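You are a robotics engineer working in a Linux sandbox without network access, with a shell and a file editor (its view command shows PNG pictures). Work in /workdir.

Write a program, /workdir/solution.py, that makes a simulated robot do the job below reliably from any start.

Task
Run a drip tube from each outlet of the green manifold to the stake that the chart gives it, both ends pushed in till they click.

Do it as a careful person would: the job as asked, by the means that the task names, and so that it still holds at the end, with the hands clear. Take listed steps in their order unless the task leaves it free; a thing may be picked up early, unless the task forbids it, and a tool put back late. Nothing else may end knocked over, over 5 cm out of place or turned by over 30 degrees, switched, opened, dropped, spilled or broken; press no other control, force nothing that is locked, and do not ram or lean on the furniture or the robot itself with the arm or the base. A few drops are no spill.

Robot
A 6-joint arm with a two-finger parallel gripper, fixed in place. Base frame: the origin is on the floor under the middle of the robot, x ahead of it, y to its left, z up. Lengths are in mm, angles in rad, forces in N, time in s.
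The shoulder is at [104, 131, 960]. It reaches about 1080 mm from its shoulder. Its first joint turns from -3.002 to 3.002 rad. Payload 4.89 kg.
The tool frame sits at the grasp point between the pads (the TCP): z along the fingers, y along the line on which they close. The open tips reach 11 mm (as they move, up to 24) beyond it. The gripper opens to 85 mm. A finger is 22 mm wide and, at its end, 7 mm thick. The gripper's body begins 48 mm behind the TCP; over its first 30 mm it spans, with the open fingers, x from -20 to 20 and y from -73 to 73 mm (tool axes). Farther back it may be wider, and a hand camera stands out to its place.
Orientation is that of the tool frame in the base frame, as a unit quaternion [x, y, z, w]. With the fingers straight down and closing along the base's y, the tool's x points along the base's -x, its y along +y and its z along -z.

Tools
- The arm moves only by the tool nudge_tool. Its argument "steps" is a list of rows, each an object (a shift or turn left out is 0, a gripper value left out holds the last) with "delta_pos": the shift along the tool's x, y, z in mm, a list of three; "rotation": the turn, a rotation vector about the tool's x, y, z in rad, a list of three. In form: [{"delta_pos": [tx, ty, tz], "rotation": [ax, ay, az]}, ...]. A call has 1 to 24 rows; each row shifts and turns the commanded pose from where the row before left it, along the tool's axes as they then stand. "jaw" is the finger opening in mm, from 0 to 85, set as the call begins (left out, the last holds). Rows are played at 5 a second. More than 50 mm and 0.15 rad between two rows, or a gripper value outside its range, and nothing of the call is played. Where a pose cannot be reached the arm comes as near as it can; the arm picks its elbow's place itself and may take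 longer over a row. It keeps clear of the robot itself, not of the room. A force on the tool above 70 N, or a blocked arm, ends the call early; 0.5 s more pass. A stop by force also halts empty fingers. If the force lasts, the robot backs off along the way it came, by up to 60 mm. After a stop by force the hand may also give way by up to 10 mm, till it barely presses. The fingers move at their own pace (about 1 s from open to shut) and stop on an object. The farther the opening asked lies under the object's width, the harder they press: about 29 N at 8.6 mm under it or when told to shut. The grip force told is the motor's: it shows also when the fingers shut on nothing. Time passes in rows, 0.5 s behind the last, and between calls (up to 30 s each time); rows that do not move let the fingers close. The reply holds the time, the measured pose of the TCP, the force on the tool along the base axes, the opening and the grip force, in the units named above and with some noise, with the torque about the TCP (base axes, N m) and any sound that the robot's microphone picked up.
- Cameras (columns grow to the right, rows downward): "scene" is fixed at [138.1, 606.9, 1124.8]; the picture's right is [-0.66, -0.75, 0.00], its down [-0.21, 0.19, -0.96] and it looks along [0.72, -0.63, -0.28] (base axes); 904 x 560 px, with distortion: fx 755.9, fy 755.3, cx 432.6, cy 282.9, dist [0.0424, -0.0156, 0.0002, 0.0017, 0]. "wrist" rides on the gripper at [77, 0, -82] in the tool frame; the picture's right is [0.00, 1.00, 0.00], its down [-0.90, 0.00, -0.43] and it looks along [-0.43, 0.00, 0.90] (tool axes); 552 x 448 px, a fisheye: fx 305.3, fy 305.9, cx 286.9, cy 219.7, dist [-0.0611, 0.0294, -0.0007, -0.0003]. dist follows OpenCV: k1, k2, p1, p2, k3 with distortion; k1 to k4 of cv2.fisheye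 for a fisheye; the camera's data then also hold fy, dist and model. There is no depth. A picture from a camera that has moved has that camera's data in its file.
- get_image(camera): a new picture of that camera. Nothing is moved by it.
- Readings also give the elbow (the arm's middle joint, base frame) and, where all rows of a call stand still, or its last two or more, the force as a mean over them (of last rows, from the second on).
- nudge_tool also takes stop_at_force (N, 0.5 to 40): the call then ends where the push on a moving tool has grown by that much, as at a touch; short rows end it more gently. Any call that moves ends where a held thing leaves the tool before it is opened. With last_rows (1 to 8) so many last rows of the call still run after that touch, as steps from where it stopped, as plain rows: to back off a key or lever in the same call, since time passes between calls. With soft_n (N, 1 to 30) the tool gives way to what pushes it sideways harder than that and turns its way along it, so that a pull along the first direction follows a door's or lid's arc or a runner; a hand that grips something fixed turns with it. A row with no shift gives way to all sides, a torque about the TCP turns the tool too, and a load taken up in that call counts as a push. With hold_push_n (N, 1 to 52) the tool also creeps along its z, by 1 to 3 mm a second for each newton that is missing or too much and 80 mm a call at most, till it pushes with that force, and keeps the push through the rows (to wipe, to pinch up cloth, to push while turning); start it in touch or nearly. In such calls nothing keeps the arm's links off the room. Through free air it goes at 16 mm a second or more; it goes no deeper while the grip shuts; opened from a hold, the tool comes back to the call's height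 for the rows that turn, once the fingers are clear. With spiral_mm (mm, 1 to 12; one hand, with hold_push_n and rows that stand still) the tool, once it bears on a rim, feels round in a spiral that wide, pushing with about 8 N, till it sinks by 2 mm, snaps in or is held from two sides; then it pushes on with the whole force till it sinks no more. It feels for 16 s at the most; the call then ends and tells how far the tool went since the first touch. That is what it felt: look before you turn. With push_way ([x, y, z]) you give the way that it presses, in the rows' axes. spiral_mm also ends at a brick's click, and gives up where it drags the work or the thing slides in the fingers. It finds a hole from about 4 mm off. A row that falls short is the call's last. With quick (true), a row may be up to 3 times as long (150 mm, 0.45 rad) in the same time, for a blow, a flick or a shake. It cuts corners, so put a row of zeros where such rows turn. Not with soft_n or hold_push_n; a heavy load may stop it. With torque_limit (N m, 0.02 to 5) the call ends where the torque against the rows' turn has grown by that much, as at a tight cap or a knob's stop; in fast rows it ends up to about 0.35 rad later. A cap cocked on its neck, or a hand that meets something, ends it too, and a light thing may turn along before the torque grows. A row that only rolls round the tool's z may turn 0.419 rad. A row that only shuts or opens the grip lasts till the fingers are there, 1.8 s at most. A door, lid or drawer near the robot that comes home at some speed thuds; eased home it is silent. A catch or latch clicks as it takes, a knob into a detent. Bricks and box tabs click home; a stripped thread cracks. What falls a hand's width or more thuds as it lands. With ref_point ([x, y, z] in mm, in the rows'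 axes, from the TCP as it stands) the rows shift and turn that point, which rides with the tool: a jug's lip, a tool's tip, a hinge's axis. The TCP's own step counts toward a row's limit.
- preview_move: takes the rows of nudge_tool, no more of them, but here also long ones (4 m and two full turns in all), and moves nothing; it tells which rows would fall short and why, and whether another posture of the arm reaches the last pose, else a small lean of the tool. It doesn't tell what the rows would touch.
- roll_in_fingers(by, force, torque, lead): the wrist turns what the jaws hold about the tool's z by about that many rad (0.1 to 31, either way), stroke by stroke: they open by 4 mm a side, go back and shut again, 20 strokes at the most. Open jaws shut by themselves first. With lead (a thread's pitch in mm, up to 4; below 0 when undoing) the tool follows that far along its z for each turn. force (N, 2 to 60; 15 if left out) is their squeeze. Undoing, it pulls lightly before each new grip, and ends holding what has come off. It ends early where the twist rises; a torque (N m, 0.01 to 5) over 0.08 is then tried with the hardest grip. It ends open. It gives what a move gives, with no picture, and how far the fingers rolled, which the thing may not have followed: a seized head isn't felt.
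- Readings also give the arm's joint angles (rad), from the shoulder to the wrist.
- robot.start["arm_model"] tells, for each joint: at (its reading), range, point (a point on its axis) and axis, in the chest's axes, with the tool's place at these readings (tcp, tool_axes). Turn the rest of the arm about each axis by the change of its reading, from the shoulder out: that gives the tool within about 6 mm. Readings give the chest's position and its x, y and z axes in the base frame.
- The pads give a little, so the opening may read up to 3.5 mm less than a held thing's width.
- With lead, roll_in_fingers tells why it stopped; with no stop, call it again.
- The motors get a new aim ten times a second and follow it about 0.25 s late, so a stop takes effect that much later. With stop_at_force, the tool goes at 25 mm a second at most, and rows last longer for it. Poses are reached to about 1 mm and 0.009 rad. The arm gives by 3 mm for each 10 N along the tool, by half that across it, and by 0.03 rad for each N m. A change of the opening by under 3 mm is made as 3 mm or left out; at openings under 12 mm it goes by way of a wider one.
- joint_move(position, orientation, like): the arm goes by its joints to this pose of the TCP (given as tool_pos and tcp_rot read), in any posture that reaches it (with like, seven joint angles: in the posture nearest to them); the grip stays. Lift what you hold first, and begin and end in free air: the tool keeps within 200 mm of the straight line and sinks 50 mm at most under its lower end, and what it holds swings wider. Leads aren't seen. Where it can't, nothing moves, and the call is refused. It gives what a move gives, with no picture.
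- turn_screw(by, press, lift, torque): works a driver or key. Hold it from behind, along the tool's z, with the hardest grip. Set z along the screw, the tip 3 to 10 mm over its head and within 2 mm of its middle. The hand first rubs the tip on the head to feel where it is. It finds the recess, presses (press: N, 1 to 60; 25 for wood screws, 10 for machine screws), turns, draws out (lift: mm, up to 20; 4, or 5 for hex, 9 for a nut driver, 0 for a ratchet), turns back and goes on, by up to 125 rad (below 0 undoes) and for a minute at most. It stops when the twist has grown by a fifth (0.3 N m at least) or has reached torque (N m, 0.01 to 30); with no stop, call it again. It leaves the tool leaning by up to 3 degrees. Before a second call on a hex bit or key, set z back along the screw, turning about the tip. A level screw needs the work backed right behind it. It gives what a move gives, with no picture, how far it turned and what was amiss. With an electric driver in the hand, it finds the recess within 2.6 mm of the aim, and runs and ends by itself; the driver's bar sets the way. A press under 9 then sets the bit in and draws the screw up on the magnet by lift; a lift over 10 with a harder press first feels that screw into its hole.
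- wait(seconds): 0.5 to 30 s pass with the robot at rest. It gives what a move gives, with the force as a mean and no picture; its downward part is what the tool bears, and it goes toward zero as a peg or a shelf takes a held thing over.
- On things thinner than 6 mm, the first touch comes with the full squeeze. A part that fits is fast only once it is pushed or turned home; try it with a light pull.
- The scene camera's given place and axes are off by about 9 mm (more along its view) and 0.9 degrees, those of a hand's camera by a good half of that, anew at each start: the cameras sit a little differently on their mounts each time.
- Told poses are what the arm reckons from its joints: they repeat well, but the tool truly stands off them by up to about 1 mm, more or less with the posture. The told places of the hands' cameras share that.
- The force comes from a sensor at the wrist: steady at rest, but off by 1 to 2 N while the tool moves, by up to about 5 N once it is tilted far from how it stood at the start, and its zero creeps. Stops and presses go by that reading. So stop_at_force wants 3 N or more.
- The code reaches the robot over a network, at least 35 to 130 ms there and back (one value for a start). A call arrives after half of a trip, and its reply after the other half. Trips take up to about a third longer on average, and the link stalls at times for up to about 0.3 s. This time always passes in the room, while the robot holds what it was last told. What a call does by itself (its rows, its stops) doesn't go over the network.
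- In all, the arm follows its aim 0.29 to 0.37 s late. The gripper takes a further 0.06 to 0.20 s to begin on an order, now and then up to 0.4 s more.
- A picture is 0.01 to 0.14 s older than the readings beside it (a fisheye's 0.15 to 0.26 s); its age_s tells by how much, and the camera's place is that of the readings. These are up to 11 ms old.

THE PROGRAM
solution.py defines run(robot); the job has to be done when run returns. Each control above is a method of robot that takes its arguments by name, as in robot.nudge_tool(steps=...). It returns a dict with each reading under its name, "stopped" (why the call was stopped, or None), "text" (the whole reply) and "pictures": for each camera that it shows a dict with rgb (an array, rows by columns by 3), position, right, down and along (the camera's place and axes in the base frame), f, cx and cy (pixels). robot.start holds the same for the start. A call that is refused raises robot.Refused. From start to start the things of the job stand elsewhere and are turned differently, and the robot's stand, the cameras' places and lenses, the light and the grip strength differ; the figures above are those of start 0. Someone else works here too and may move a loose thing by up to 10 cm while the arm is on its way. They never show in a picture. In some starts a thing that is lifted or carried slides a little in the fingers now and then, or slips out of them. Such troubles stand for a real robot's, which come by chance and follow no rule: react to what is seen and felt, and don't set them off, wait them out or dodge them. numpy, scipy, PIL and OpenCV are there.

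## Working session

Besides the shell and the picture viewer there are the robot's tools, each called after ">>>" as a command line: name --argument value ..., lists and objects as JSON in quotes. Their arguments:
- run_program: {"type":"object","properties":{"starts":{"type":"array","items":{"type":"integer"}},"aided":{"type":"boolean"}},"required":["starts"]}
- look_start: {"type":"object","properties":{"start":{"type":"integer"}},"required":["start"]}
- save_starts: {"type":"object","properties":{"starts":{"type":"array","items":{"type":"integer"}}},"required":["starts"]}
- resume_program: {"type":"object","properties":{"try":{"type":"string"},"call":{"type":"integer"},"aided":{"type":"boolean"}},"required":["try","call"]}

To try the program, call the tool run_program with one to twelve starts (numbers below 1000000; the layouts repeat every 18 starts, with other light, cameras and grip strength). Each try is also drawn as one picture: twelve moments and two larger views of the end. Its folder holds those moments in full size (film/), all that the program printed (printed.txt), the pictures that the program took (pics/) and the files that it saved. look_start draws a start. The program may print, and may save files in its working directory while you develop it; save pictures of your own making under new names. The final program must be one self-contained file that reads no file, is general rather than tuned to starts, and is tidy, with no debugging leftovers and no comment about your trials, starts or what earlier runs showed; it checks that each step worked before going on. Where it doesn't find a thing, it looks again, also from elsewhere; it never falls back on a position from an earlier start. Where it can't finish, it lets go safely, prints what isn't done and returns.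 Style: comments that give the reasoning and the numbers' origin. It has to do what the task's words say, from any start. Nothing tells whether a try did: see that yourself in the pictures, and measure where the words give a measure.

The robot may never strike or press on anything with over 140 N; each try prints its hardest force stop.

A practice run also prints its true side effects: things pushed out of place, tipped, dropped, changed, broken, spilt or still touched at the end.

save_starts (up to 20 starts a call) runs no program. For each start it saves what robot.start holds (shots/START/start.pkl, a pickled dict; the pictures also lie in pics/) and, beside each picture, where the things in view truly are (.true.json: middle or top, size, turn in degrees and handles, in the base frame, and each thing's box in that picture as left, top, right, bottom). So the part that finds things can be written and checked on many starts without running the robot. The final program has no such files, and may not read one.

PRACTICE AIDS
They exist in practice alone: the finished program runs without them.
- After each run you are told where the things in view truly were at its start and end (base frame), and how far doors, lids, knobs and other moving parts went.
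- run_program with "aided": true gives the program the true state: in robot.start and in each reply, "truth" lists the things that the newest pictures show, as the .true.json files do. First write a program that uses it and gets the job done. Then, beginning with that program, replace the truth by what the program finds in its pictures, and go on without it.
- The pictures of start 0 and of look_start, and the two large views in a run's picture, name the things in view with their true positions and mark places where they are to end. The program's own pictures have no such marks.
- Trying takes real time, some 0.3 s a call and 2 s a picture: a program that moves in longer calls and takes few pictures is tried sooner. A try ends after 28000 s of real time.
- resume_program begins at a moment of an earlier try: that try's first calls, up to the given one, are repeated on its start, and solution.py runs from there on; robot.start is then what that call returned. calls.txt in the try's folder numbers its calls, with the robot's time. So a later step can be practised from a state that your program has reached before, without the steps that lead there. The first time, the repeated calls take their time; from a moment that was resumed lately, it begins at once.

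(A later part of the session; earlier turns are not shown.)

View /tmp/o.png

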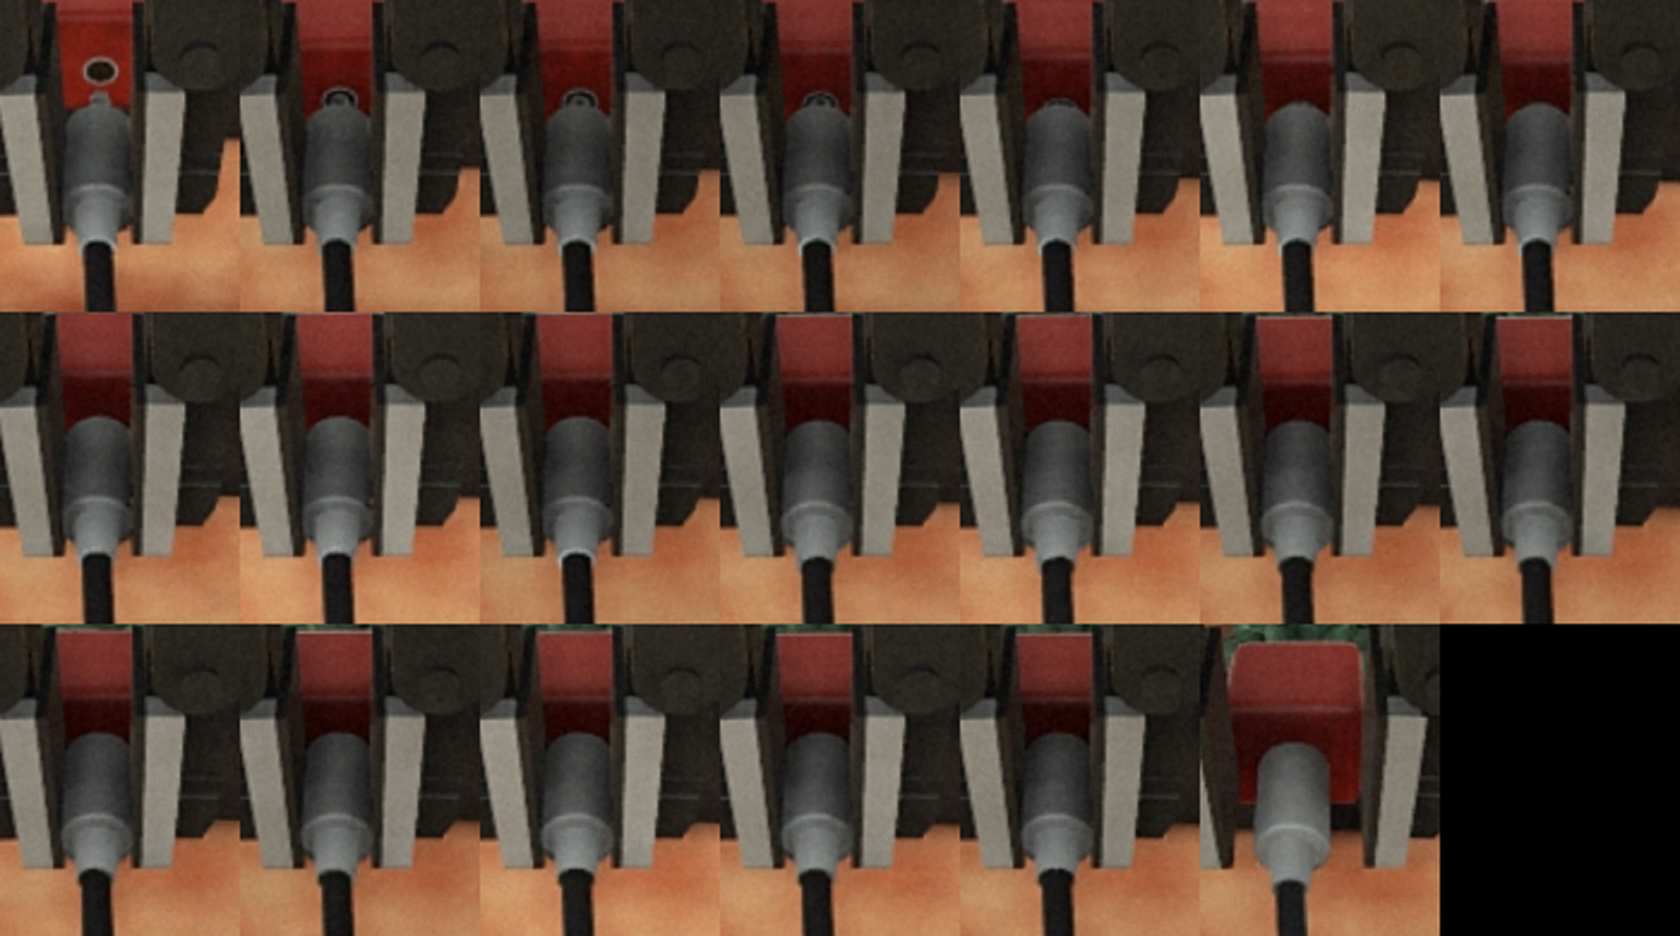

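```bash
cd /workdir/dev; ls -la . src; cat src/10_head.py src/20_arm.py src/30_view.py
```

```text
.:
total 68
drwxr-xr-x 3 agent agent 4096 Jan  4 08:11 .
drwxr-xr-x 7 agent agent 4096 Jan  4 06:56 ..
-rw-r--r-- 1 agent agent 2717 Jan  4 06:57 ba0.py
-rw-r--r-- 1 agent agent 3261 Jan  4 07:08 ba1.py
-rw-r--r-- 1 agent agent  554 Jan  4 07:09 build.py
-rw-r--r-- 1 agent agent  877 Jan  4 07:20 data.py
-rw-r--r-- 1 agent agent 1122 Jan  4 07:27 exp_back.py
-rw-r--r-- 1 agent agent 1912 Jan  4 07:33 exp_lay.py
-rw-r--r-- 1 agent agent 3117 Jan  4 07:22 exp_plug.py
-rw-r--r-- 1 agent agent  956 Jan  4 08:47 exp_probe.py
-rw-r--r-- 1 agent agent  815 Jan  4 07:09 exp_survey.py
-rw-r--r-- 1 agent agent 1649 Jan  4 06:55 geo.py
-rw-r--r-- 1 agent agent 1998 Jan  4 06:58 lib0.py
-rw-r--r-- 1 agent agent  827 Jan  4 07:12 mont.py
-rw-r--r-- 1 agent agent 1140 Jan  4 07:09 rec.py
-rw-r--r-- 1 agent agent 1619 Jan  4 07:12 replay.py
drwxr-xr-x 2 agent agent 4096 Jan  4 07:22 src

src:
total 56
drwxr-xr-x 2 agent agent  4096 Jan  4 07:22 .
drwxr-xr-x 3 agent agent  4096 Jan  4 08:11 ..
-rw-r--r-- 1 agent agent  2151 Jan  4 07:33 10_head.py
-rw-r--r-- 1 agent agent  5360 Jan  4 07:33 20_arm.py
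-rw-r--r-- 1 agent agent 10227 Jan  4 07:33 30_view.py
-rw-r--r-- 1 agent agent  6575 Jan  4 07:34 40_connector.py
-rw-r--r-- 1 agent agent 14952 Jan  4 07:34 70_job.py
"""Run a drip tube from each outlet of the manifold to the stake that the chart gives it.

Lengths are in mm, angles in rad and forces in N. Positions are in the base frame.
"""
import itertools

import cv2
import numpy as np
from scipy import ndimage
from scipy.optimize import least_squares, linear_sum_assignment
from scipy.spatial.transform import Rotation

DEG = np.pi / 180
UP = np.array([0.0, 0.0, 1.0])

# Nominal sizes of the parts, measured in pictures. They differ by some percent, so they
# only guide searches and set clearances; whatever has to fit is measured on the spot.
LINES = 6
OUTLET_PITCH, OUTLET_HEIGHT = 36.0, 40.0
STAKE_HALF = 13.0
# A connector along its axis, from the middle of its body: collar, body and barb.
COLLAR_END, BODY_HALF, BARB_TIP = -19.0, 11.0, 23.0
COLLAR_RADIUS, BODY_RADIUS, BARB_RADIUS, TUBE_RADIUS = 3.7, 6.5, 2.3, 2.5

# The hand, measured in pictures: where the nearly shut fingers end along the tool's z, half
# their width, and the widest opening that is used.
FINGER_END, FINGER_HALF, JAW_OPEN = 23.4, 11.0, 22.0
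# Its outline at that opening: height over the fingertips, front x, rear x, half span along y.
HAND = np.array([(0, -11, 11, 19), (7, -11, 11, 24), (36, -11, 11, 25), (46, -14, 14, 43), (85, -19, 19, 64),
                 (101, -19, 19, 64), (103, -56, 100, 64), (150, -56, 100, 50)], float)


class Trouble(Exception):
    """A step did not work out."""


def ahead(heading):
    """Level unit vector along a heading."""
    return np.array([np.cos(heading), np.sin(heading), 0.0])


def left(heading):
    """Level unit vector to the left of a heading."""
    return ahead(heading + np.pi / 2)


def frame(heading):
    """Rows: ahead, left and up."""
    return np.array([ahead(heading), left(heading), UP])


def grid(*ranges):
    """All combinations of the values, as an array of points."""
    return np.stack(np.meshgrid(*ranges, indexing="ij"), -1).squeeze().astype(float)


def heading_of(vector):
    return np.arctan2(vector[1], vector[0])


def wrap(angle):
    return (angle + np.pi) % (2 * np.pi) - np.pi


def norm(vectors):
    return np.linalg.norm(vectors, axis=-1)


# ---------------------------------------------------------------------------- the arm

class Pose:
    """A pose of the tool. The hand faces along `heading`, its camera behind it; `tilt` swings
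    the fingertips forward from straight down, and `roll` swings them to the left."""

    def __init__(self, position, heading, tilt=0.0, roll=0.0):
        self.position = np.array(position, float)
        self.heading, self.tilt, self.roll = heading, tilt, roll
        turn = Rotation.from_euler("ZXY", [heading, roll, -tilt])
        self.axes = turn.as_matrix() * [-1, 1, -1]

    @classmethod
    def read(cls, reading):
        axes = Rotation.from_quat(reading["tcp_rot"]).as_matrix() * [-1, 1, -1]
        heading, roll, back = Rotation.from_matrix(axes).as_euler("ZXY")
        return cls(reading["tool_pos"], heading, -back, roll)

    def at(self, position):
        return Pose(position, self.heading, self.tilt, self.roll)

    def shifted(self, shift):
        return self.at(self.position + shift)

    def at_height(self, z):
        return self.at([*self.position[:2], z])

    def carrying(self, tool_point):
        """The pose that brings this point of the tool, not the TCP, to the position."""
        return self.shifted(-self.axes @ tool_point)

    def point(self, tool_points):
        return self.position + np.asarray(tool_points) @ self.axes.T


class Arm:
    """Turns poses into rows of nudge_tool. Rows count from the commanded pose, which no
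    reading tells, so it is kept here as `aim`."""

    STILL = {"delta_pos": [0, 0, 0]}

    def __init__(self, robot):
        self.robot = robot
        self.reading = robot.start
        self.aim = Pose.read(robot.start)
        self.heard = ""
        model = robot.start["arm_model"]
        point, axis = np.array(model["point"]), np.array(model["axis"])
        self.shoulder = point[0] + robot.start["chest position"]
        self.hand_length = (model["tcp"] - point[5]) @ axis[6]
        self.wrist_length = abs((point[6] - point[5]) @ axis[5])
        self.side_offset = (point[5] - point[0]) @ axis[1]
        self.length = norm(np.cross(point[[3, 4]] - point[[1, 3]], axis[1])).sum()
        self.turn_limit = model["range"][6][1]

    @property
    def pose(self):
        return Pose.read(self.reading)

    @property
    def opening(self):
        return self.reading["opening"]

    @property
    def force(self):
        return np.array(self.reading.get("mean force", self.reading["contact_force"]))

    def _plane(self, pose):
        """The wrist's middle as seen from the shoulder, and the heading of the arm's plane."""
        wrist = pose.position - self.hand_length * pose.axes[:, 2] - self.shoulder
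        return wrist, heading_of(wrist) - np.arcsin(min(1, self.side_offset / norm(wrist[:2])))

    def spare_reach(self, pose):
        """By how much upper arm and forearm are short of being stretched straight."""
        wrist, plane = self._plane(pose)
        link = np.cross(pose.axes[:, 2], left(plane))
        return self.length - norm(wrist - self.wrist_length * link / norm(link))

    def _angles(self, pose):
        """Heading, tilt and roll, the heading counted so that the last joint stays in range."""
        plane = self._plane(pose)[1]
        limit = self.turn_limit - 0.05
        return np.array([plane + np.clip(wrap(pose.heading - plane), -limit, limit), pose.tilt, pose.roll])

    def move(self, *way, step=48.0, rest=0, **options):
        """Go straight from pose to pose and stand for `rest` rows. False if it was stopped."""
        poses = [self.aim]
        for goal in way:
            start, a, b = poses[-1].position, self._angles(poses[-1]), self._angles(goal)
            turn = np.abs(b - a).sum()
            count = int(max(1, np.ceil(norm(goal.position - start) / step), np.ceil(turn / 0.145)))
            for t in np.arange(1, count + 1) / count:
                poses.append(Pose(start + t * (goal.position - start), *(a + t * (b - a))))
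        rows = [{"delta_pos": ((q.position - p.position) @ p.axes).tolist(),
                 "rotation": Rotation.from_matrix(p.axes.T @ q.axes).as_rotvec().round(7).tolist()}
                for p, q in zip(poses, poses[1:])] + [self.STILL] * rest
        for first in range(0, len(rows), 24):
            self.reading = self.robot.nudge_tool(steps=rows[first:first + 24], **options)
            self.heard += self.reading.get("heard", "")
            self.aim = poses[min(first + 24, len(poses) - 1)]
            stopped = self.reading["stopped"]
            if stopped:
                turned = not np.allclose(poses[0].axes, self.aim.axes, atol=1e-4)
                self.aim = self.pose if turned or "measured one" in stopped else self.aim.at(self.pose.position)
                return False
        # Each pose is reached with a scatter under 1 mm, which is averaged; more is a real offset.
        error = self.pose.position - self.aim.position
        if "hold_push_n" in options:
            self.aim = self.aim.shifted(error)
        elif way and norm(self.force) < 4:
            self.aim = self.aim.shifted(error * (1.0 if norm(error) > 2.5 else 0.25))
        return True

    def grip(self, jaw):
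        """Set the opening and wait for the fingers, which take 5 rows from open to shut."""
        self.move(rest=2 + int(abs(self.opening - jaw) / 17), jaw=jaw)


# ---------------------------------------------------------------------------- pictures

class View:
    """A picture with its camera. `mount` corrects the told pose: a shift and a rotation
    vector, both in the camera's axes."""

    def __init__(self, picture, mount=np.zeros(6)):
        self.picture = picture
        self.rgb = picture["rgb"]
        u, _, vt = np.linalg.svd(np.array([picture["right"], picture["down"], picture["along"]]).T)
        self.position = picture["position"] + u @ vt @ mount[:3]
        self.axes = u @ vt @ Rotation.from_rotvec(mount[3:]).as_matrix()
        self.focal = np.array([picture["f"], picture.get("fy", picture["f"])])
        self.centre = np.array([picture["cx"], picture["cy"]])
        self.dist = np.array(picture.get("dist", np.zeros(5)), float)
        self.fisheye = picture.get("model") == "fisheye"

    def project(self, points):
        q = (np.asarray(points, float) - self.position) @ self.axes
        r = np.hypot(q[..., 0], q[..., 1]) + 1e-9
        if self.fisheye:
            t, terms = np.arctan2(r, q[..., 2]), self.dist[:4]
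        else:
            t, terms = r / np.maximum(q[..., 2], 1e-3), self.dist[[0, 1, 4]]
        bent = t * np.polyval([*terms[::-1], 1], t * t)
        return q[..., :2] * (bent / r)[..., None] * self.focal + self.centre

    def rays(self, pixels):
        pixels = np.asarray(pixels, float)
        undistort = cv2.fisheye.undistortPoints if self.fisheye else cv2.undistortPoints
        flat = undistort(((pixels - self.centre) / self.focal).reshape(-1, 1, 2), np.eye(3), self.dist)[:, 0]
        rays = np.c_[flat, np.ones(len(flat))] @ self.axes.T
        return (rays / norm(rays)[:, None]).reshape(pixels.shape[:-1] + (3,))

    def on_plane(self, pixels, point, normal=UP):
        rays = self.rays(pixels)
        return self.position + rays * ((point - self.position) @ normal / (rays @ normal))[..., None]

    def sample(self, points, layer=None):
        """Colours, or values of a layer of the picture, at an array of points; 0 outside it."""
        layer = self.rgb if layer is None else layer
        pixels = self.project(points).astype(np.float32)
        values = cv2.remap(np.asarray(layer, np.float32), pixels.reshape(-1, pixels.shape[-2], 2), None, cv2.INTER_LINEAR)
        return values.reshape(pixels.shape[:-1] + layer.shape[2:])


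def triangulate(sightings):
    """The point nearest to the rays of (view, pixel) pairs."""
    across = [np.eye(3) - np.outer(ray, ray) for ray in (view.rays(pixel) for view, pixel in sightings)]
    return np.linalg.solve(sum(across), sum(a @ view.position for a, (view, _) in zip(across, sightings)))


def disc(radius):
    return cv2.getStructuringElement(cv2.MORPH_ELLIPSE, (2 * radius + 1,) * 2)


def is_green(rgb):
    """The manifold's paint, about (40, 85, 55). Leaves have less blue than red."""
    r, g, b = np.moveaxis(np.asarray(rgb, np.float32), -1, 0)
    return (g > 1.35 * r + 3) & (g > 1.08 * b) & (b > 0.85 * r)


def find_outlet_row(view):
    """The outlets from left to right, or None: an evenly spaced, level row of white marks on
    green, with more marks (the numbers) above it. The nominal pitch gives their distance."""
    rgb = cv2.GaussianBlur(view.rgb, (0, 0), 0.7)
    green = is_green(rgb)
    solid = cv2.morphologyEx(green.astype(np.uint8), cv2.MORPH_CLOSE, disc(7))
    labels, count = ndimage.label(cv2.morphologyEx(solid, cv2.MORPH_OPEN, disc(3)))
    best, row = 0.12, None
    for label in 1 + np.flatnonzero(np.bincount(labels.ravel(), minlength=count + 1)[1:] > 400):
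        hull = cv2.convexHull(np.argwhere(labels == label)[:, ::-1].astype(np.int32))
        patch = cv2.fillConvexPoly(np.zeros_like(solid), hull, 1) > 0
        white = patch & (rgb.min(2) > 1.2 * np.median(rgb[patch & green, 1]))
        marks, found = ndimage.label(white, np.ones((3, 3)))
        share = np.bincount(marks.ravel(), minlength=found + 1)[1:] / patch.sum()
        kept = 1 + np.flatnonzero((share > 0.002) & (share < 0.05))
        if not LINES < len(kept) < 30:
            continue
        pixels = np.array(ndimage.center_of_mass(white, marks, kept))[:, ::-1]
        if view.rays(pixels)[:, 2].max() > -0.1:
            continue
        level = view.on_plane(pixels, view.position - UP) - view.position
        for a, b in itertools.permutations(level, 2):
            pitch = norm(b - a) / (LINES - 1)
            gaps = norm(np.linspace(a, b, LINES)[:, None] - level) / pitch
            above = np.cross(b - a, level - a)[:, 2] / norm(b - a) / pitch
            if np.cross(b, a)[2] > 0 and gaps.min(1).max() < best and (above > 0.4).sum() >= 4:
                best = gaps.min(1).max()
                row = view.position + level[gaps.argmin(1)] * OUTLET_PITCH / pitch
    return row


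def find_dark_dots(view):
    """Pixels that may be holes, best first: spots darker than all of a ring round them."""
    light = cv2.GaussianBlur(view.rgb.max(2).astype(np.float32), (0, 0), 0.6)
    radii = np.array([2.5, 3.3, 4.3, 5.6, 7.3, 9.5])
    scores = []
    for radius in radii:
        shifts = radius * np.array([ahead(a)[:2] * [1, 0.85] for a in np.arange(12) * 30 * DEG])
        ring = np.min([cv2.warpAffine(light, np.c_[np.eye(2), s], light.shape[::-1]) for s in shifts], 0)
        scores.append((ring - cv2.GaussianBlur(light, (0, 0), radius / 5)) / (ring + 30))
    score = np.max(scores, 0)
    peaks = np.argwhere((score > 0.3) & (score == cv2.dilate(score, disc(5))))
    return sorted((p[::-1].astype(float) for p in peaks), key=lambda p: -score[int(p[1]), int(p[0])])


def find_hole(view, guess, heading, search=5.0):
    """Pixel of the middle of the 6 mm hole near `guess` on an upright face, or None."""
    cell = 0.25
    x, y = np.meshgrid(*[np.arange(-search - 8, search + 8.1, cell)] * 2)
    face = view.sample(guess + x[..., None] * left(heading) + y[..., None] * UP).max(-1)
    r = np.hypot(*np.mgrid[-26:27, -26:27]) * cell

    def mean_over(image, where):
        return cv2.filter2D(image, -1, (where / where.sum()).astype(np.float32))

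    rim = (r > 4.3) & (r < 6)
    dark, light = mean_over(face, r < 2), mean_over(face, rim)
    uneven = np.sqrt(np.maximum(mean_over(face * face, rim) - light ** 2, 0))
    score = np.where(np.hypot(x, y) <= search, (light - dark - 1.5 * uneven) / (light + 20), 0)
    peak = np.unravel_index(score.argmax(), score.shape)
    if score[peak] < 0.3:
        return None
    darkness = np.clip((0.6 - (face - dark[peak]) / (light[peak] - dark[peak])) / 0.4, 0, 1)
    cx, cy = x[peak], y[peak]
    for _ in range(3):
        weight = darkness * (np.hypot(x - cx, y - cy) < 4.5)
        cx, cy = np.average(x, weights=weight), np.average(y, weights=weight)
    return view.project(guess + cx * left(heading) + cy * UP)


def faces(view, port):
    """Whether a hole is near enough and seen squarely enough (within 60 degrees) to be measured."""
    sight = port.position - view.position
    return norm(sight) < 340 and sight @ ahead(port.heading) > 0.5 * norm(sight)


class Port:
    """An outlet or a stake's socket. A connector goes in along `heading`."""

    def __init__(self, position, heading):
        self.position, self.heading = position, heading
        self.name = ""
        self.plugged = False

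    def point(self, inward, leftward=0.0, upward=0.0):
        return self.position + np.array([inward, leftward, upward]) @ frame(self.heading)


def adjust(pictures, ports, mount):
    """Fit the hand camera's mount and the holes' places to all sightings. Returns the mount."""
    sightings = []
    for picture in pictures:
        view = View(picture, mount)
        pixels = {k: find_hole(view, p.position, p.heading, 7) for k, p in enumerate(ports) if faces(view, p)}
        seen = [k for k, pixel in pixels.items() if pixel is not None]
        if seen:
            sightings.append((picture, seen, np.array([pixels[k] for k in seen])))
    places = np.ravel([port.position for port in ports])

    def errors(x):
        points = x[6:].reshape(-1, 3)
        misses = [(View(pic, x[:6]).project(points[seen]) - pixels).ravel() for pic, seen, pixels in sightings]
        # Priors, weighed against 0.2 px: the mount is good to 3 mm and 6 mrad per axis.
        return np.concatenate(misses + [x[:3] * 0.2 / 3, x[3:6] * 0.2 / 0.006, (x[6:] - places) * 0.2 / 20])

    fit = least_squares(errors, np.r_[mount, places], loss="soft_l1", f_scale=0.3, x_scale="jac")
    for port, place in zip(ports, fit.x[6:].reshape(-1, 3)):
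        port.position = place
    print("adjust", fit.x[:3].round(2), (fit.x[3:6] / DEG).round(2), [len(s[1]) for s in sightings], np.abs(fit.fun).max().round(2), fit.fun.std().round(2))  # DEV
    return fit.x[:6]


def find_stakes(views, middle, heading):
    """Sockets of the stakes: dots that agree in three views and sit in an evenly coloured face."""
    dots = [find_dark_dots(view)[:40] for view in views]
    stakes = []
    for i, j in itertools.combinations(range(len(views)), 2):
        for a, b in itertools.product(dots[i], dots[j]):
            point = triangulate([(views[i], a), (views[j], b)])
            offset = point - middle
            if (norm(views[i].project(point) - a) > 2 or not 20 < offset[2] < 120
                    or abs(offset @ ahead(heading)) > 150 or abs(offset @ left(heading)) < 120
                    or any(norm(point - stake.position) < 20 for stake in stakes)):
                continue
            sightings = [(view, find_hole(view, point, heading, 3)) for view in views]
            sightings = [(view, pixel) for view, pixel in sightings if pixel is not None]
            if len(sightings) >= 2:
                stake = Port(triangulate(sightings), heading)
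                rings = [face_colours(view, stake) for view, _ in sightings]
                if sum(norm(ring.std(0)) < 0.15 * norm(ring.mean(0)) for ring in rings) >= 2:
                    stakes.append(stake)
    return stakes


def face_colours(view, port):
    """Colours on a ring of 8 mm round a hole: outside its rim, inside a stake's face."""
    angles = np.arange(0, 360, 15)[:, None] * DEG
    return view.sample(port.position + 8 * (np.cos(angles) * left(port.heading) + np.sin(angles) * UP))
```

```bash
cd /workdir/dev; cat src/40_connector.py
```

```text
# ---------------------------------------------------------------------------- connectors

class BenchView(View):
    """A picture of the bench with two layers: `grey`, about 1 on connectors, and `dark`,
    about 1 on tubes. Both are 0 on the wood, whose colour is taken at the given points."""

    def __init__(self, picture, mount, bench_points, clear):
        super().__init__(picture, mount)
        colours = self.sample(bench_points).reshape(-1, 3)
        wood = np.median(colours[colours[:, 0] > 1.1 * colours[:, 2] + 10], 0)
        red, _, blue = np.moveaxis(self.rgb.astype(np.float32), -1, 0)
        # Blue in excess of the wood's share stays 0 in shadows; grey has some 0.4 of the wood's red.
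        self.grey = (blue - red * wood[2] / wood[0]) / (0.4 * wood[0])
        self.dark = np.clip((0.6 - self.rgb.max(2) / wood[0]) / 0.3, 0, 1).astype(np.float32)
        self.clear = clear

    def sees(self, points):
        """Whether points are in the picture, beside the hand, and near enough to show a tube."""
        return (self.sample(points, self.clear) > 0.99) & (norm(points - self.position) < 540)


def beside_hand(view, pose):
    """A layer for all pictures of the hand camera: 0 where the hand hides the room, else 1."""
    rays = view.rays(grid(*map(np.arange, view.rgb.shape[:2]))[..., ::-1]) @ pose.axes
    eye = (view.position - pose.position) @ pose.axes
    hit = eye + rays * (FINGER_HALF - eye[0]) / np.minimum(rays[..., :1], -1e-3)
    span = np.interp(FINGER_END + 3 - hit[..., 2], HAND[:, 0], 1.1 * HAND[:, 3], left=-1)
    in_circle = rays @ (view.axes[:, 2] @ pose.axes) > np.cos(54 * DEG)
    return ((np.abs(hit[..., 1]) > span) & in_circle).astype(np.float32)


class Connector:
    """The middle of a connector's body, and the heading and rise of its barb."""

    def __init__(self, position, heading, pitch=0.0):
        self.position, self.heading, self.pitch = np.array(position, float), heading, pitch
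        self.match = 0.0
        self.axis = np.cos(pitch) * ahead(heading) + np.sin(pitch) * UP

    def point(self, along):
        return self.position + np.multiply.outer(along, self.axis)

    def distance(self, points):
        """Roughly how far points are from its surface."""
        along = np.clip((points - self.position) @ self.axis, COLLAR_END, BARB_TIP)
        return norm(points - self.point(along)) - np.where(np.abs(along) < BODY_HALF, BODY_RADIUS, COLLAR_RADIUS)

    def outline(self, eye, rays):
        """How far inside the connector's silhouette each ray passes (below 0: outside)."""
        side = np.cross(rays, self.axis)
        sine, cosine = norm(side), rays @ self.axis
        offset = self.position - eye
        aside = np.abs(side @ offset) / sine
        along = (cosine * (rays @ offset) - offset @ self.axis) / sine ** 2
        parts = []
        for back, front, radius in ((COLLAR_END, 0, COLLAR_RADIUS), (-BODY_HALF, BODY_HALF, BODY_RADIUS),
                                    (0, BARB_TIP, BARB_RADIUS)):
            bulge = np.abs(cosine) * np.sqrt(np.maximum(radius ** 2 - aside ** 2, 0))
            parts.append(np.minimum(radius - aside, np.minimum(along - back, front - along) * sine + bulge))
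        return np.max(parts, 0)


def fit_connector(views, guess, lying):
    """Fit the silhouette to the views' grey layers. `lying` holds height and pitch at the
    guess. The result's `match` is the mean correlation."""
    patches = []
    for view in views:
        middle = view.project(guess.position)
        size = 34 * view.focal[0] / norm(guess.position - view.position)
        columns, rows = (np.arange(max(0, int(m - size)), min(limit, int(m + size)))
                         for m, limit in zip(middle, view.grey.shape[::-1]))
        if not view.sees(guess.position[None])[0]:
            continue
        rays = view.rays(np.stack(np.meshgrid(columns, rows), -1))
        near = guess.outline(view.position, rays) > -6
        patches.append((view.position, rays[near], view.grey[np.ix_(rows, columns)][near], 34 / size))
    if not patches:
        return Connector(guess.position, guess.heading, guess.pitch)

    def placed(x):
        x = np.r_[x, 0, 0]
        return Connector(guess.position + x[[0, 1, 3]], guess.heading + x[2] / 20, guess.pitch + x[4] / 20)

    def errors(x, blur):
        misses = []
        for eye, rays, grey, pixel in patches:
            model = np.tanh(placed(x).outline(eye, rays) / max(blur, 1.2 * pixel))
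            model, grey = model - model.mean(), grey - grey.mean()
            misses.append(model / (norm(model) + 1e-6) - grey / (norm(grey) + 1e-6))
        return misses

    x = np.zeros(3 if lying else 5)
    for blur in (3.0, 0.0):
        x = least_squares(lambda x: np.concatenate(errors(x, blur)), x, method="lm", ftol=1e-4, max_nfev=120).x
    connector = placed(x)
    connector.match = np.mean([1 - miss @ miss / 2 for miss in errors(x, 0.0)])
    return connector


def spot_connectors(views, points):
    """Connectors that the first view shows over a grid of points (1 mm apart, at the height of
    a lying one's axis). The other views tell whether they lie or are propped up."""
    view = views[0]
    grey = view.sample(points, view.grey)
    blob = (cv2.GaussianBlur(grey, (0, 0), 3.5) - cv2.GaussianBlur(grey, (0, 0), 12)) * view.sees(points)
    found = []
    for peak in np.argwhere((blob > 0.2) & (blob == cv2.dilate(blob, disc(5)))):
        centre = points[tuple(peak)]
        others = sorted((v for v in views[1:] if v.sees(centre[None])[0]), key=lambda v: norm(v.position - centre))[:2]
        if not others:
            continue
        heights = np.arange(0, 110, 2.0)
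        ray = centre + np.outer(heights, view.position - centre) / (view.position - centre)[2]
        agreement = np.min([ndimage.uniform_filter1d(v.sample(ray, v.grey), 7) for v in others], 0)
        centre = ray[np.argmax(np.minimum(agreement, 0.7) - heights / 400)]
        spokes = centre + np.array([np.outer(np.arange(-18, 19), ahead(h * DEG)) for h in range(0, 180, 10)])
        heading = 10 * DEG * np.minimum(view.sample(spokes, view.grey), 0.6).sum(1).argmax()
        fits = [fit_connector([view], Connector(centre, h), True) for h in (heading, heading + np.pi)]
        # The barb is thinner than the collar, and the tube leaves from the collar.
        best = max(fits, key=lambda c: c.match + 0.08 * view.sample(c.point(COLLAR_END - np.arange(2, 10)), view.dark).mean())
        if best.match > 0.55:
            found.append(fit_connector([view] + others, best, False))
    return found
```

```bash
cd /workdir/dev; cat src/70_job.py
```

```text
# ---------------------------------------------------------------------------- the job

class Job:
    def __init__(self, robot):
        self.robot = robot
        self.arm = Arm(robot)
        self.mount = np.zeros(6)
        self.clear = None

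    def look(self, *way, **options):
        """Go along the way, let the arm settle (pictures are up to 0.26 s old) and take a picture."""
        if way:
            self.arm.move(*way, rest=6, **options)
        return View(self.robot.get_image(camera="wrist")["pictures"]["wrist"], self.mount)

    def viewpoint(self, target, distance, heading, tilt, roll=0.0, below=0.0):
        """The pose from which the hand camera has the target `below` rad under its axis, where
        the fingers don't hide it; drawn back toward the shoulder if it is out of reach."""
        angle = np.arcsin(0.43) - below
        sight = np.array([77.0, 0, -82]) + distance * np.array([-np.sin(angle), 0, np.cos(angle)])
        pose = Pose(target, heading, tilt, roll).carrying(sight)
        while self.arm.spare_reach(pose) < 15:
            pose = pose.shifted(-5 * ahead(heading_of(pose.position - self.arm.shoulder)))
        return pose

    def find_manifold(self):
        """The outlets, to a cm or two. The hand pans at its starting height until it sees them."""
        height, shoulder = self.arm.aim.position[2], self.arm.shoulder
        # The scene camera is aimed at the work from about a metre, so the pan begins there.
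        scene = self.robot.start["pictures"]["scene"]
        likely = scene["position"] + 1000 * np.array(scene["along"]) - shoulder
        for radius, pan in itertools.product((520, 620, 420), (0, 15, -15, 35, -35, 60, -60)):
            heading = heading_of(likely) + pan * DEG
            view = self.look(Pose(shoulder + radius * ahead(heading), heading, 22 * DEG).at_height(height))
            row = find_outlet_row(view)
            if row is not None:
                return row
        raise Trouble("the manifold was not found")

    def survey_manifold(self):
        """Measure the outlets and, by turning the hand about all axes, the camera's mount."""
        row = self.find_manifold()
        pictures, sightings = [], []
        for distance, turn, tilt, roll in ((300, 0, 25, 0), (240, 40, 15, 0), (230, 0, 20, -25), (210, 0, 38, 0),
                                           (230, 0, 20, 25), (240, -40, 15, 0), (200, 0, 12, 0)):
            heading = heading_of(row[0] - row[-1]) - np.pi / 2
            view = self.look(self.viewpoint(row.mean(0), distance, heading + turn * DEG, tilt * DEG, roll * DEG))
            pictures.append(view.picture)
            seen = find_outlet_row(view)
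            if seen is not None:
                sightings.append([(view, pixel) for pixel in view.project(seen)])
                row = np.array([triangulate(s) for s in zip(*sightings)]) if len(sightings) > 1 else seen
        print("rows seen", len(sightings))  # DEV
        if len(sightings) < 2:
            raise Trouble("the outlets could not be measured")
        self.outlets = [Port(place, heading) for place in row]
        for _ in range(2):
            self.mount = adjust(pictures, self.outlets, self.mount)
        row = np.array([outlet.position for outlet in self.outlets])
        self.middle, self.heading = row.mean(0), heading_of(row[0] - row[-1]) - np.pi / 2
        for number, outlet in enumerate(self.outlets, 1):
            outlet.heading, outlet.name = self.heading, f"outlet {number}"
        self.bench = self.middle[2] - OUTLET_HEIGHT
        return pictures

    def survey_stakes(self, pictures):
        """Measure the sockets in the planters on either side of the manifold."""
        self.stakes = []
        for side in (1, -1):
            target = self.middle + side * 265 * left(self.heading) + 60 * UP
            views = []
            for distance, turn, tilt in ((250, 0, 30), (200, 25, 25), (200, -25, 25), (210, 0, 10)):
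                views.append(self.look(self.viewpoint(target, distance, self.heading + turn * DEG, tilt * DEG)))
            found = find_stakes(views, self.middle, self.heading)
            self.stakes += [s for s in found if side * (s.position - self.middle) @ left(self.heading) > 0]
            pictures = pictures + [view.picture for view in views]
        self.stakes.sort(key=lambda stake: -stake.position @ left(self.heading))
        self.mount = adjust(pictures, self.outlets + self.stakes, self.mount)
        for row in (self.stakes[:3], self.stakes[3:]):
            for stake in row:
                stake.heading = heading_of(row[0].position - row[-1].position) - np.pi / 2

    def place(self, local):
        """Points given as (toward the manifold, to the left, up) from the bench under its face."""
        return [*self.middle[:2], self.bench] + np.asarray(local, float) @ frame(self.heading)

    def local(self, points):
        return (points - self.place([0, 0, 0])) @ frame(self.heading).T

    def room(self, points):
        """Distance of points from the manifold, planters, stakes, plants and seated connectors."""
        manifold = Port(self.middle, self.heading)
        boxes = [(manifold, (0, -115, -60), (60, 115, 14)), (manifold, (9, -115, -60), (200, 115, 47))]
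        for stake in self.stakes:
            boxes += [(stake, (-20, -42, -120), (90, 42, -26)), (stake, (0, -14, -30), (26, 14, 14)),
                      (stake, (20, -36, -30), (80, 36, 14))]
        boxes += [(port, (-32, -7, -7), (0, 7, 7)) for port in self.outlets + self.stakes if port.plugged]
        distances = []
        for port, low, high in boxes:
            local = (points - port.position) @ frame(port.heading).T
            distances.append(np.maximum(low - local, local - high).max(-1))
        return np.min(distances, 0)

    def hand_room(self, pose):
        """The hand's least distance from those things on its way straight down to a pose."""
        heights = np.arange(0, HAND[-1, 0], 5)
        front, rear, span = (np.interp(heights, HAND[:, 0], column) for column in HAND.T[1:])
        across, along = grid(np.linspace(0, 1, 7), np.linspace(-1, 1, 11)).reshape(-1, 2).T[..., None]
        hand = np.stack(np.broadcast_arrays(front + across * (rear - front), along * span, FINGER_END - heights), -1)
        return self.room(pose.point(hand)).min()

    def look_down(self, *way):
        view = self.look(*way, jaw=JAW_OPEN)
        if self.clear is None:
            self.clear = beside_hand(view, self.arm.pose)
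        wood = self.place(grid(range(-290, -40, 10), range(-550, 550, 10), 0))
        return BenchView(view.picture, self.mount, wood, self.clear)

    def map_bench(self):
        """Five views of the bench, from two depths by turns so that every tube shows parallax."""
        stations = [(340, 16), (170, -8), (0, 16), (-170, -8), (-340, 16)]
        if self.local(self.arm.aim.position)[1] < 0:
            stations.reverse()
        self.rise()
        self.views = [self.look_down(self.viewpoint(self.place([-150, v, 0]), 350, self.heading, tilt * DEG, below=15 * DEG))
                      for v, tilt in stations]
        found = []
        for view, (v, _) in zip(self.views, stations):
            strip = range(v - 280, v + 280)
            points = self.place(grid(range(-340, 70), strip, BODY_RADIUS))
            found += spot_connectors([view] + [other for other in self.views if other is not view], points)
        self.loose = []
        for connector in sorted(found, key=lambda c: -c.match):
            if (connector.match > 0.55 and self.room(connector.position) > 2
                    and all(norm(connector.position - other.position) > 9 for other in self.loose)):
                self.loose.append(connector)
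        print("map", [(*self.local(c.position).round().astype(int), round(wrap(c.heading - self.heading) / DEG), round(c.pitch / DEG), round(c.match, 2)) for c in self.loose])  # DEV

    def rise(self, height=165.0):
        """Go straight up until the fingertips clear the stakes, which are 115 mm high."""
        if self.arm.aim.position[2] < self.bench + height - 5:
            self.arm.move(self.arm.aim.at_height(self.bench + height), step=30)

    def tilt_for(self, position, heading):
        """The least tilt that brings the fingertips to a place."""
        for tilt in np.arange(4, 40) * DEG:
            if self.arm.spare_reach(Pose(position, heading, tilt).carrying(seat(tilt))) > 12:
                break
        return tilt

    def occupied(self, points):
        """From 0 to 1: whether all views that see a point show a tube or a connector there."""
        return np.min([np.where(view.sees(points), view.sample(points, view.dark), 1)
                       for view in self.views], 0).clip(0, 1)

    def crowding(self, connector):
        """The area, in mm2, of other things where the fingers come down beside a connector."""
        beside = grid(np.arange(-17, 10, 2), np.r_[-21:-8:2, 9:22:2], np.r_[-4:40:3])
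        points = connector.position + beside @ frame(connector.heading)
        taken = self.occupied(points) > 0.5
        for other in self.loose:
            if 5 < norm(other.position - connector.position) < 60:
                taken |= other.distance(points) < 0
        return 4 * taken.any(-1).sum()

    def grasp_pose(self, connector, tilt):
        return Pose(connector.position, connector.heading, np.clip(tilt + connector.pitch, 0, 40 * DEG)).carrying(seat(tilt))

    def inspect(self, connector):
        """Measure a connector from close by, in two views from either side of it."""
        views = [self.look_down(self.viewpoint(connector.position + side * left(connector.heading), 255, connector.heading, 0, below=15 * DEG))
                 for side in (60, -60)]
        fit = fit_connector(views, connector, False)
        print("inspect", self.local(fit.position), round(fit.pitch / DEG, 1), round(fit.match, 2), fit.position - connector.position)  # DEV
        if fit.match < 0.5:
            raise Trouble("the connector is no longer where it was seen")
        if fit.position[2] < self.bench + BODY_RADIUS + 2.2 and abs(fit.pitch) < 5 * DEG:
            fit = fit_connector(views, Connector([*fit.position[:2], self.bench + BODY_RADIUS], fit.heading), True)
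        return fit

    def take(self, connector, tilt):
        arm = self.arm
        connector = self.inspect(connector)
        pose = self.grasp_pose(connector, tilt)
        arm.move(pose.at_height(self.bench + 165))
        arm.move(pose.shifted(60 * UP), step=20)
        if not arm.move(pose.shifted(9 * UP), step=5, stop_at_force=6):
            raise Trouble("the hand met something on its way down")
        touched = not arm.move(pose.shifted(-3 * UP), step=1, stop_at_force=4)
        height = arm.pose.point([FINGER_HALF, 0, FINGER_END])[2] - self.bench
        arm.move(arm.aim.shifted(1.0 * UP))
        arm.grip(0)
        held = (connector.position - arm.pose.position) @ arm.pose.axes
        print("take", touched, round(height, 1), arm.opening, held - seat(tilt), arm.force, round(tilt / DEG))  # DEV
        self.look()
        self.look(arm.aim.shifted(30 * UP), step=10)
        if abs(arm.opening - 2 * BODY_RADIUS) > 1.5:
            raise Trouble("the connector is not in the fingers")
        return (held + BARB_TIP * np.array([-np.cos(tilt), 0, np.sin(tilt)])) * [1, 0, 1]

    def glide(self, goal, rows, arch=0.0):
        """Move with a smooth start and stop, so that a hanging tube does not swing."""
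        start = self.arm.aim
        way = []
        for t in (1 - np.cos(np.linspace(0, np.pi, rows + 1)[1:])) / 2:
            way.append(Pose(start.position + t * (goal.position - start.position) + 4 * t * (1 - t) * arch * UP,
                            start.heading + t * wrap(goal.heading - start.heading), start.tilt + t * (goal.tilt - start.tilt)))
        self.arm.move(*way)
        print("glide", self.arm.opening, self.arm.force, self.arm.heard, norm(self.arm.pose.position - goal.position).round(1))  # DEV
        self.robot.get_image(camera="scene")  # DEV
        if self.arm.opening < 2 * BODY_RADIUS - 3:
            raise Trouble("the connector slipped out of the fingers")

    def lay(self, connector, outlet, side, tip, tilt):
        u, v, _ = self.local(connector.point(-380))
        hang = Pose(self.place([np.clip(u, -200, -130), np.clip(v, -350, 350), 500]), self.heading, 60 * DEG)
        self.glide(hang, 24, 60)
        v = self.local(outlet.position)[1] + side * 380
        self.glide(hang.at(self.place([-200, v, 490])), 24)
        self.glide(Pose(outlet.point(-40, -side * 45, 45), outlet.heading, tilt).carrying(tip), 24, 20)

    def plug(self, port, side, tip, tilt):
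        arm = self.arm

        def pose(*offset):
            return Pose(port.point(*offset), port.heading, tilt).carrying(tip)

        def state():
            return (frame(port.heading) @ (arm.pose.point(tip) - port.position)).round(1), (frame(port.heading) @ (arm.force - zero)).round(1)

        view = self.look(pose(-40, -side * 45, 45))
        pixel = find_hole(view, port.position, port.heading, 9)
        if pixel is not None:
            print("hole", view.on_plane(pixel, port.position) - port.position)  # DEV
            port.position = view.on_plane(pixel, port.position)
        else:
            print("NO HOLE")
        self.look(pose(-9, 0, 30), pose(-7), step=15)
        zero = arm.force
        if arm.opening < 2 * BODY_RADIUS - 3:
            raise Trouble("the connector slipped out of the fingers")
        arm.heard = ""
        ok = arm.move(pose(6), step=1, stop_at_force=5)
        log = [state()]
        if not ok and log[0][0][0] < 2.5:
            print("MISSED", log)
            arm.move(pose(-7))
            raise Trouble("missed the hole")
        for depth in np.arange(9, 24, 1.0):
            arm.move(pose(depth))
            log.append(state())
            if arm.heard:
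                break
        print("plug", port.name, arm.heard, depth, log[0], log[-1], [(a[0], b[0]) for a, b in log])  # DEV
        port.plugged = "snap" in arm.heard
        if port in self.stakes and port.plugged:  # DEV
            arm.move(pose(depth + 4), step=1, rest=2)  # DEV
            print("slide", state())  # DEV
        arm.move(arm.aim.at(arm.pose.position))
        arm.grip(JAW_OPEN)
        self.look(arm.aim.shifted(50 * UP - 3 * ahead(port.heading)), step=15)

    def put_down(self):
        self.arm.grip(JAW_OPEN)
        self.rise()


def seat(tilt):
    """Where the middle of a held connector belongs, in the tool frame: the fingertips' rear
    corner 0.7 mm over the bench as it is picked up, their front corner 4 mm behind its face."""
    along, up = np.array([-np.cos(tilt), 0, np.sin(tilt)]), np.array([-np.sin(tilt), 0, -np.cos(tilt)])
    return (along * (along @ [-FINGER_HALF, 0, FINGER_END] + 4 - BODY_HALF)
            + up * (up @ [FINGER_HALF, 0, FINGER_END] + BODY_RADIUS - 0.7))
```

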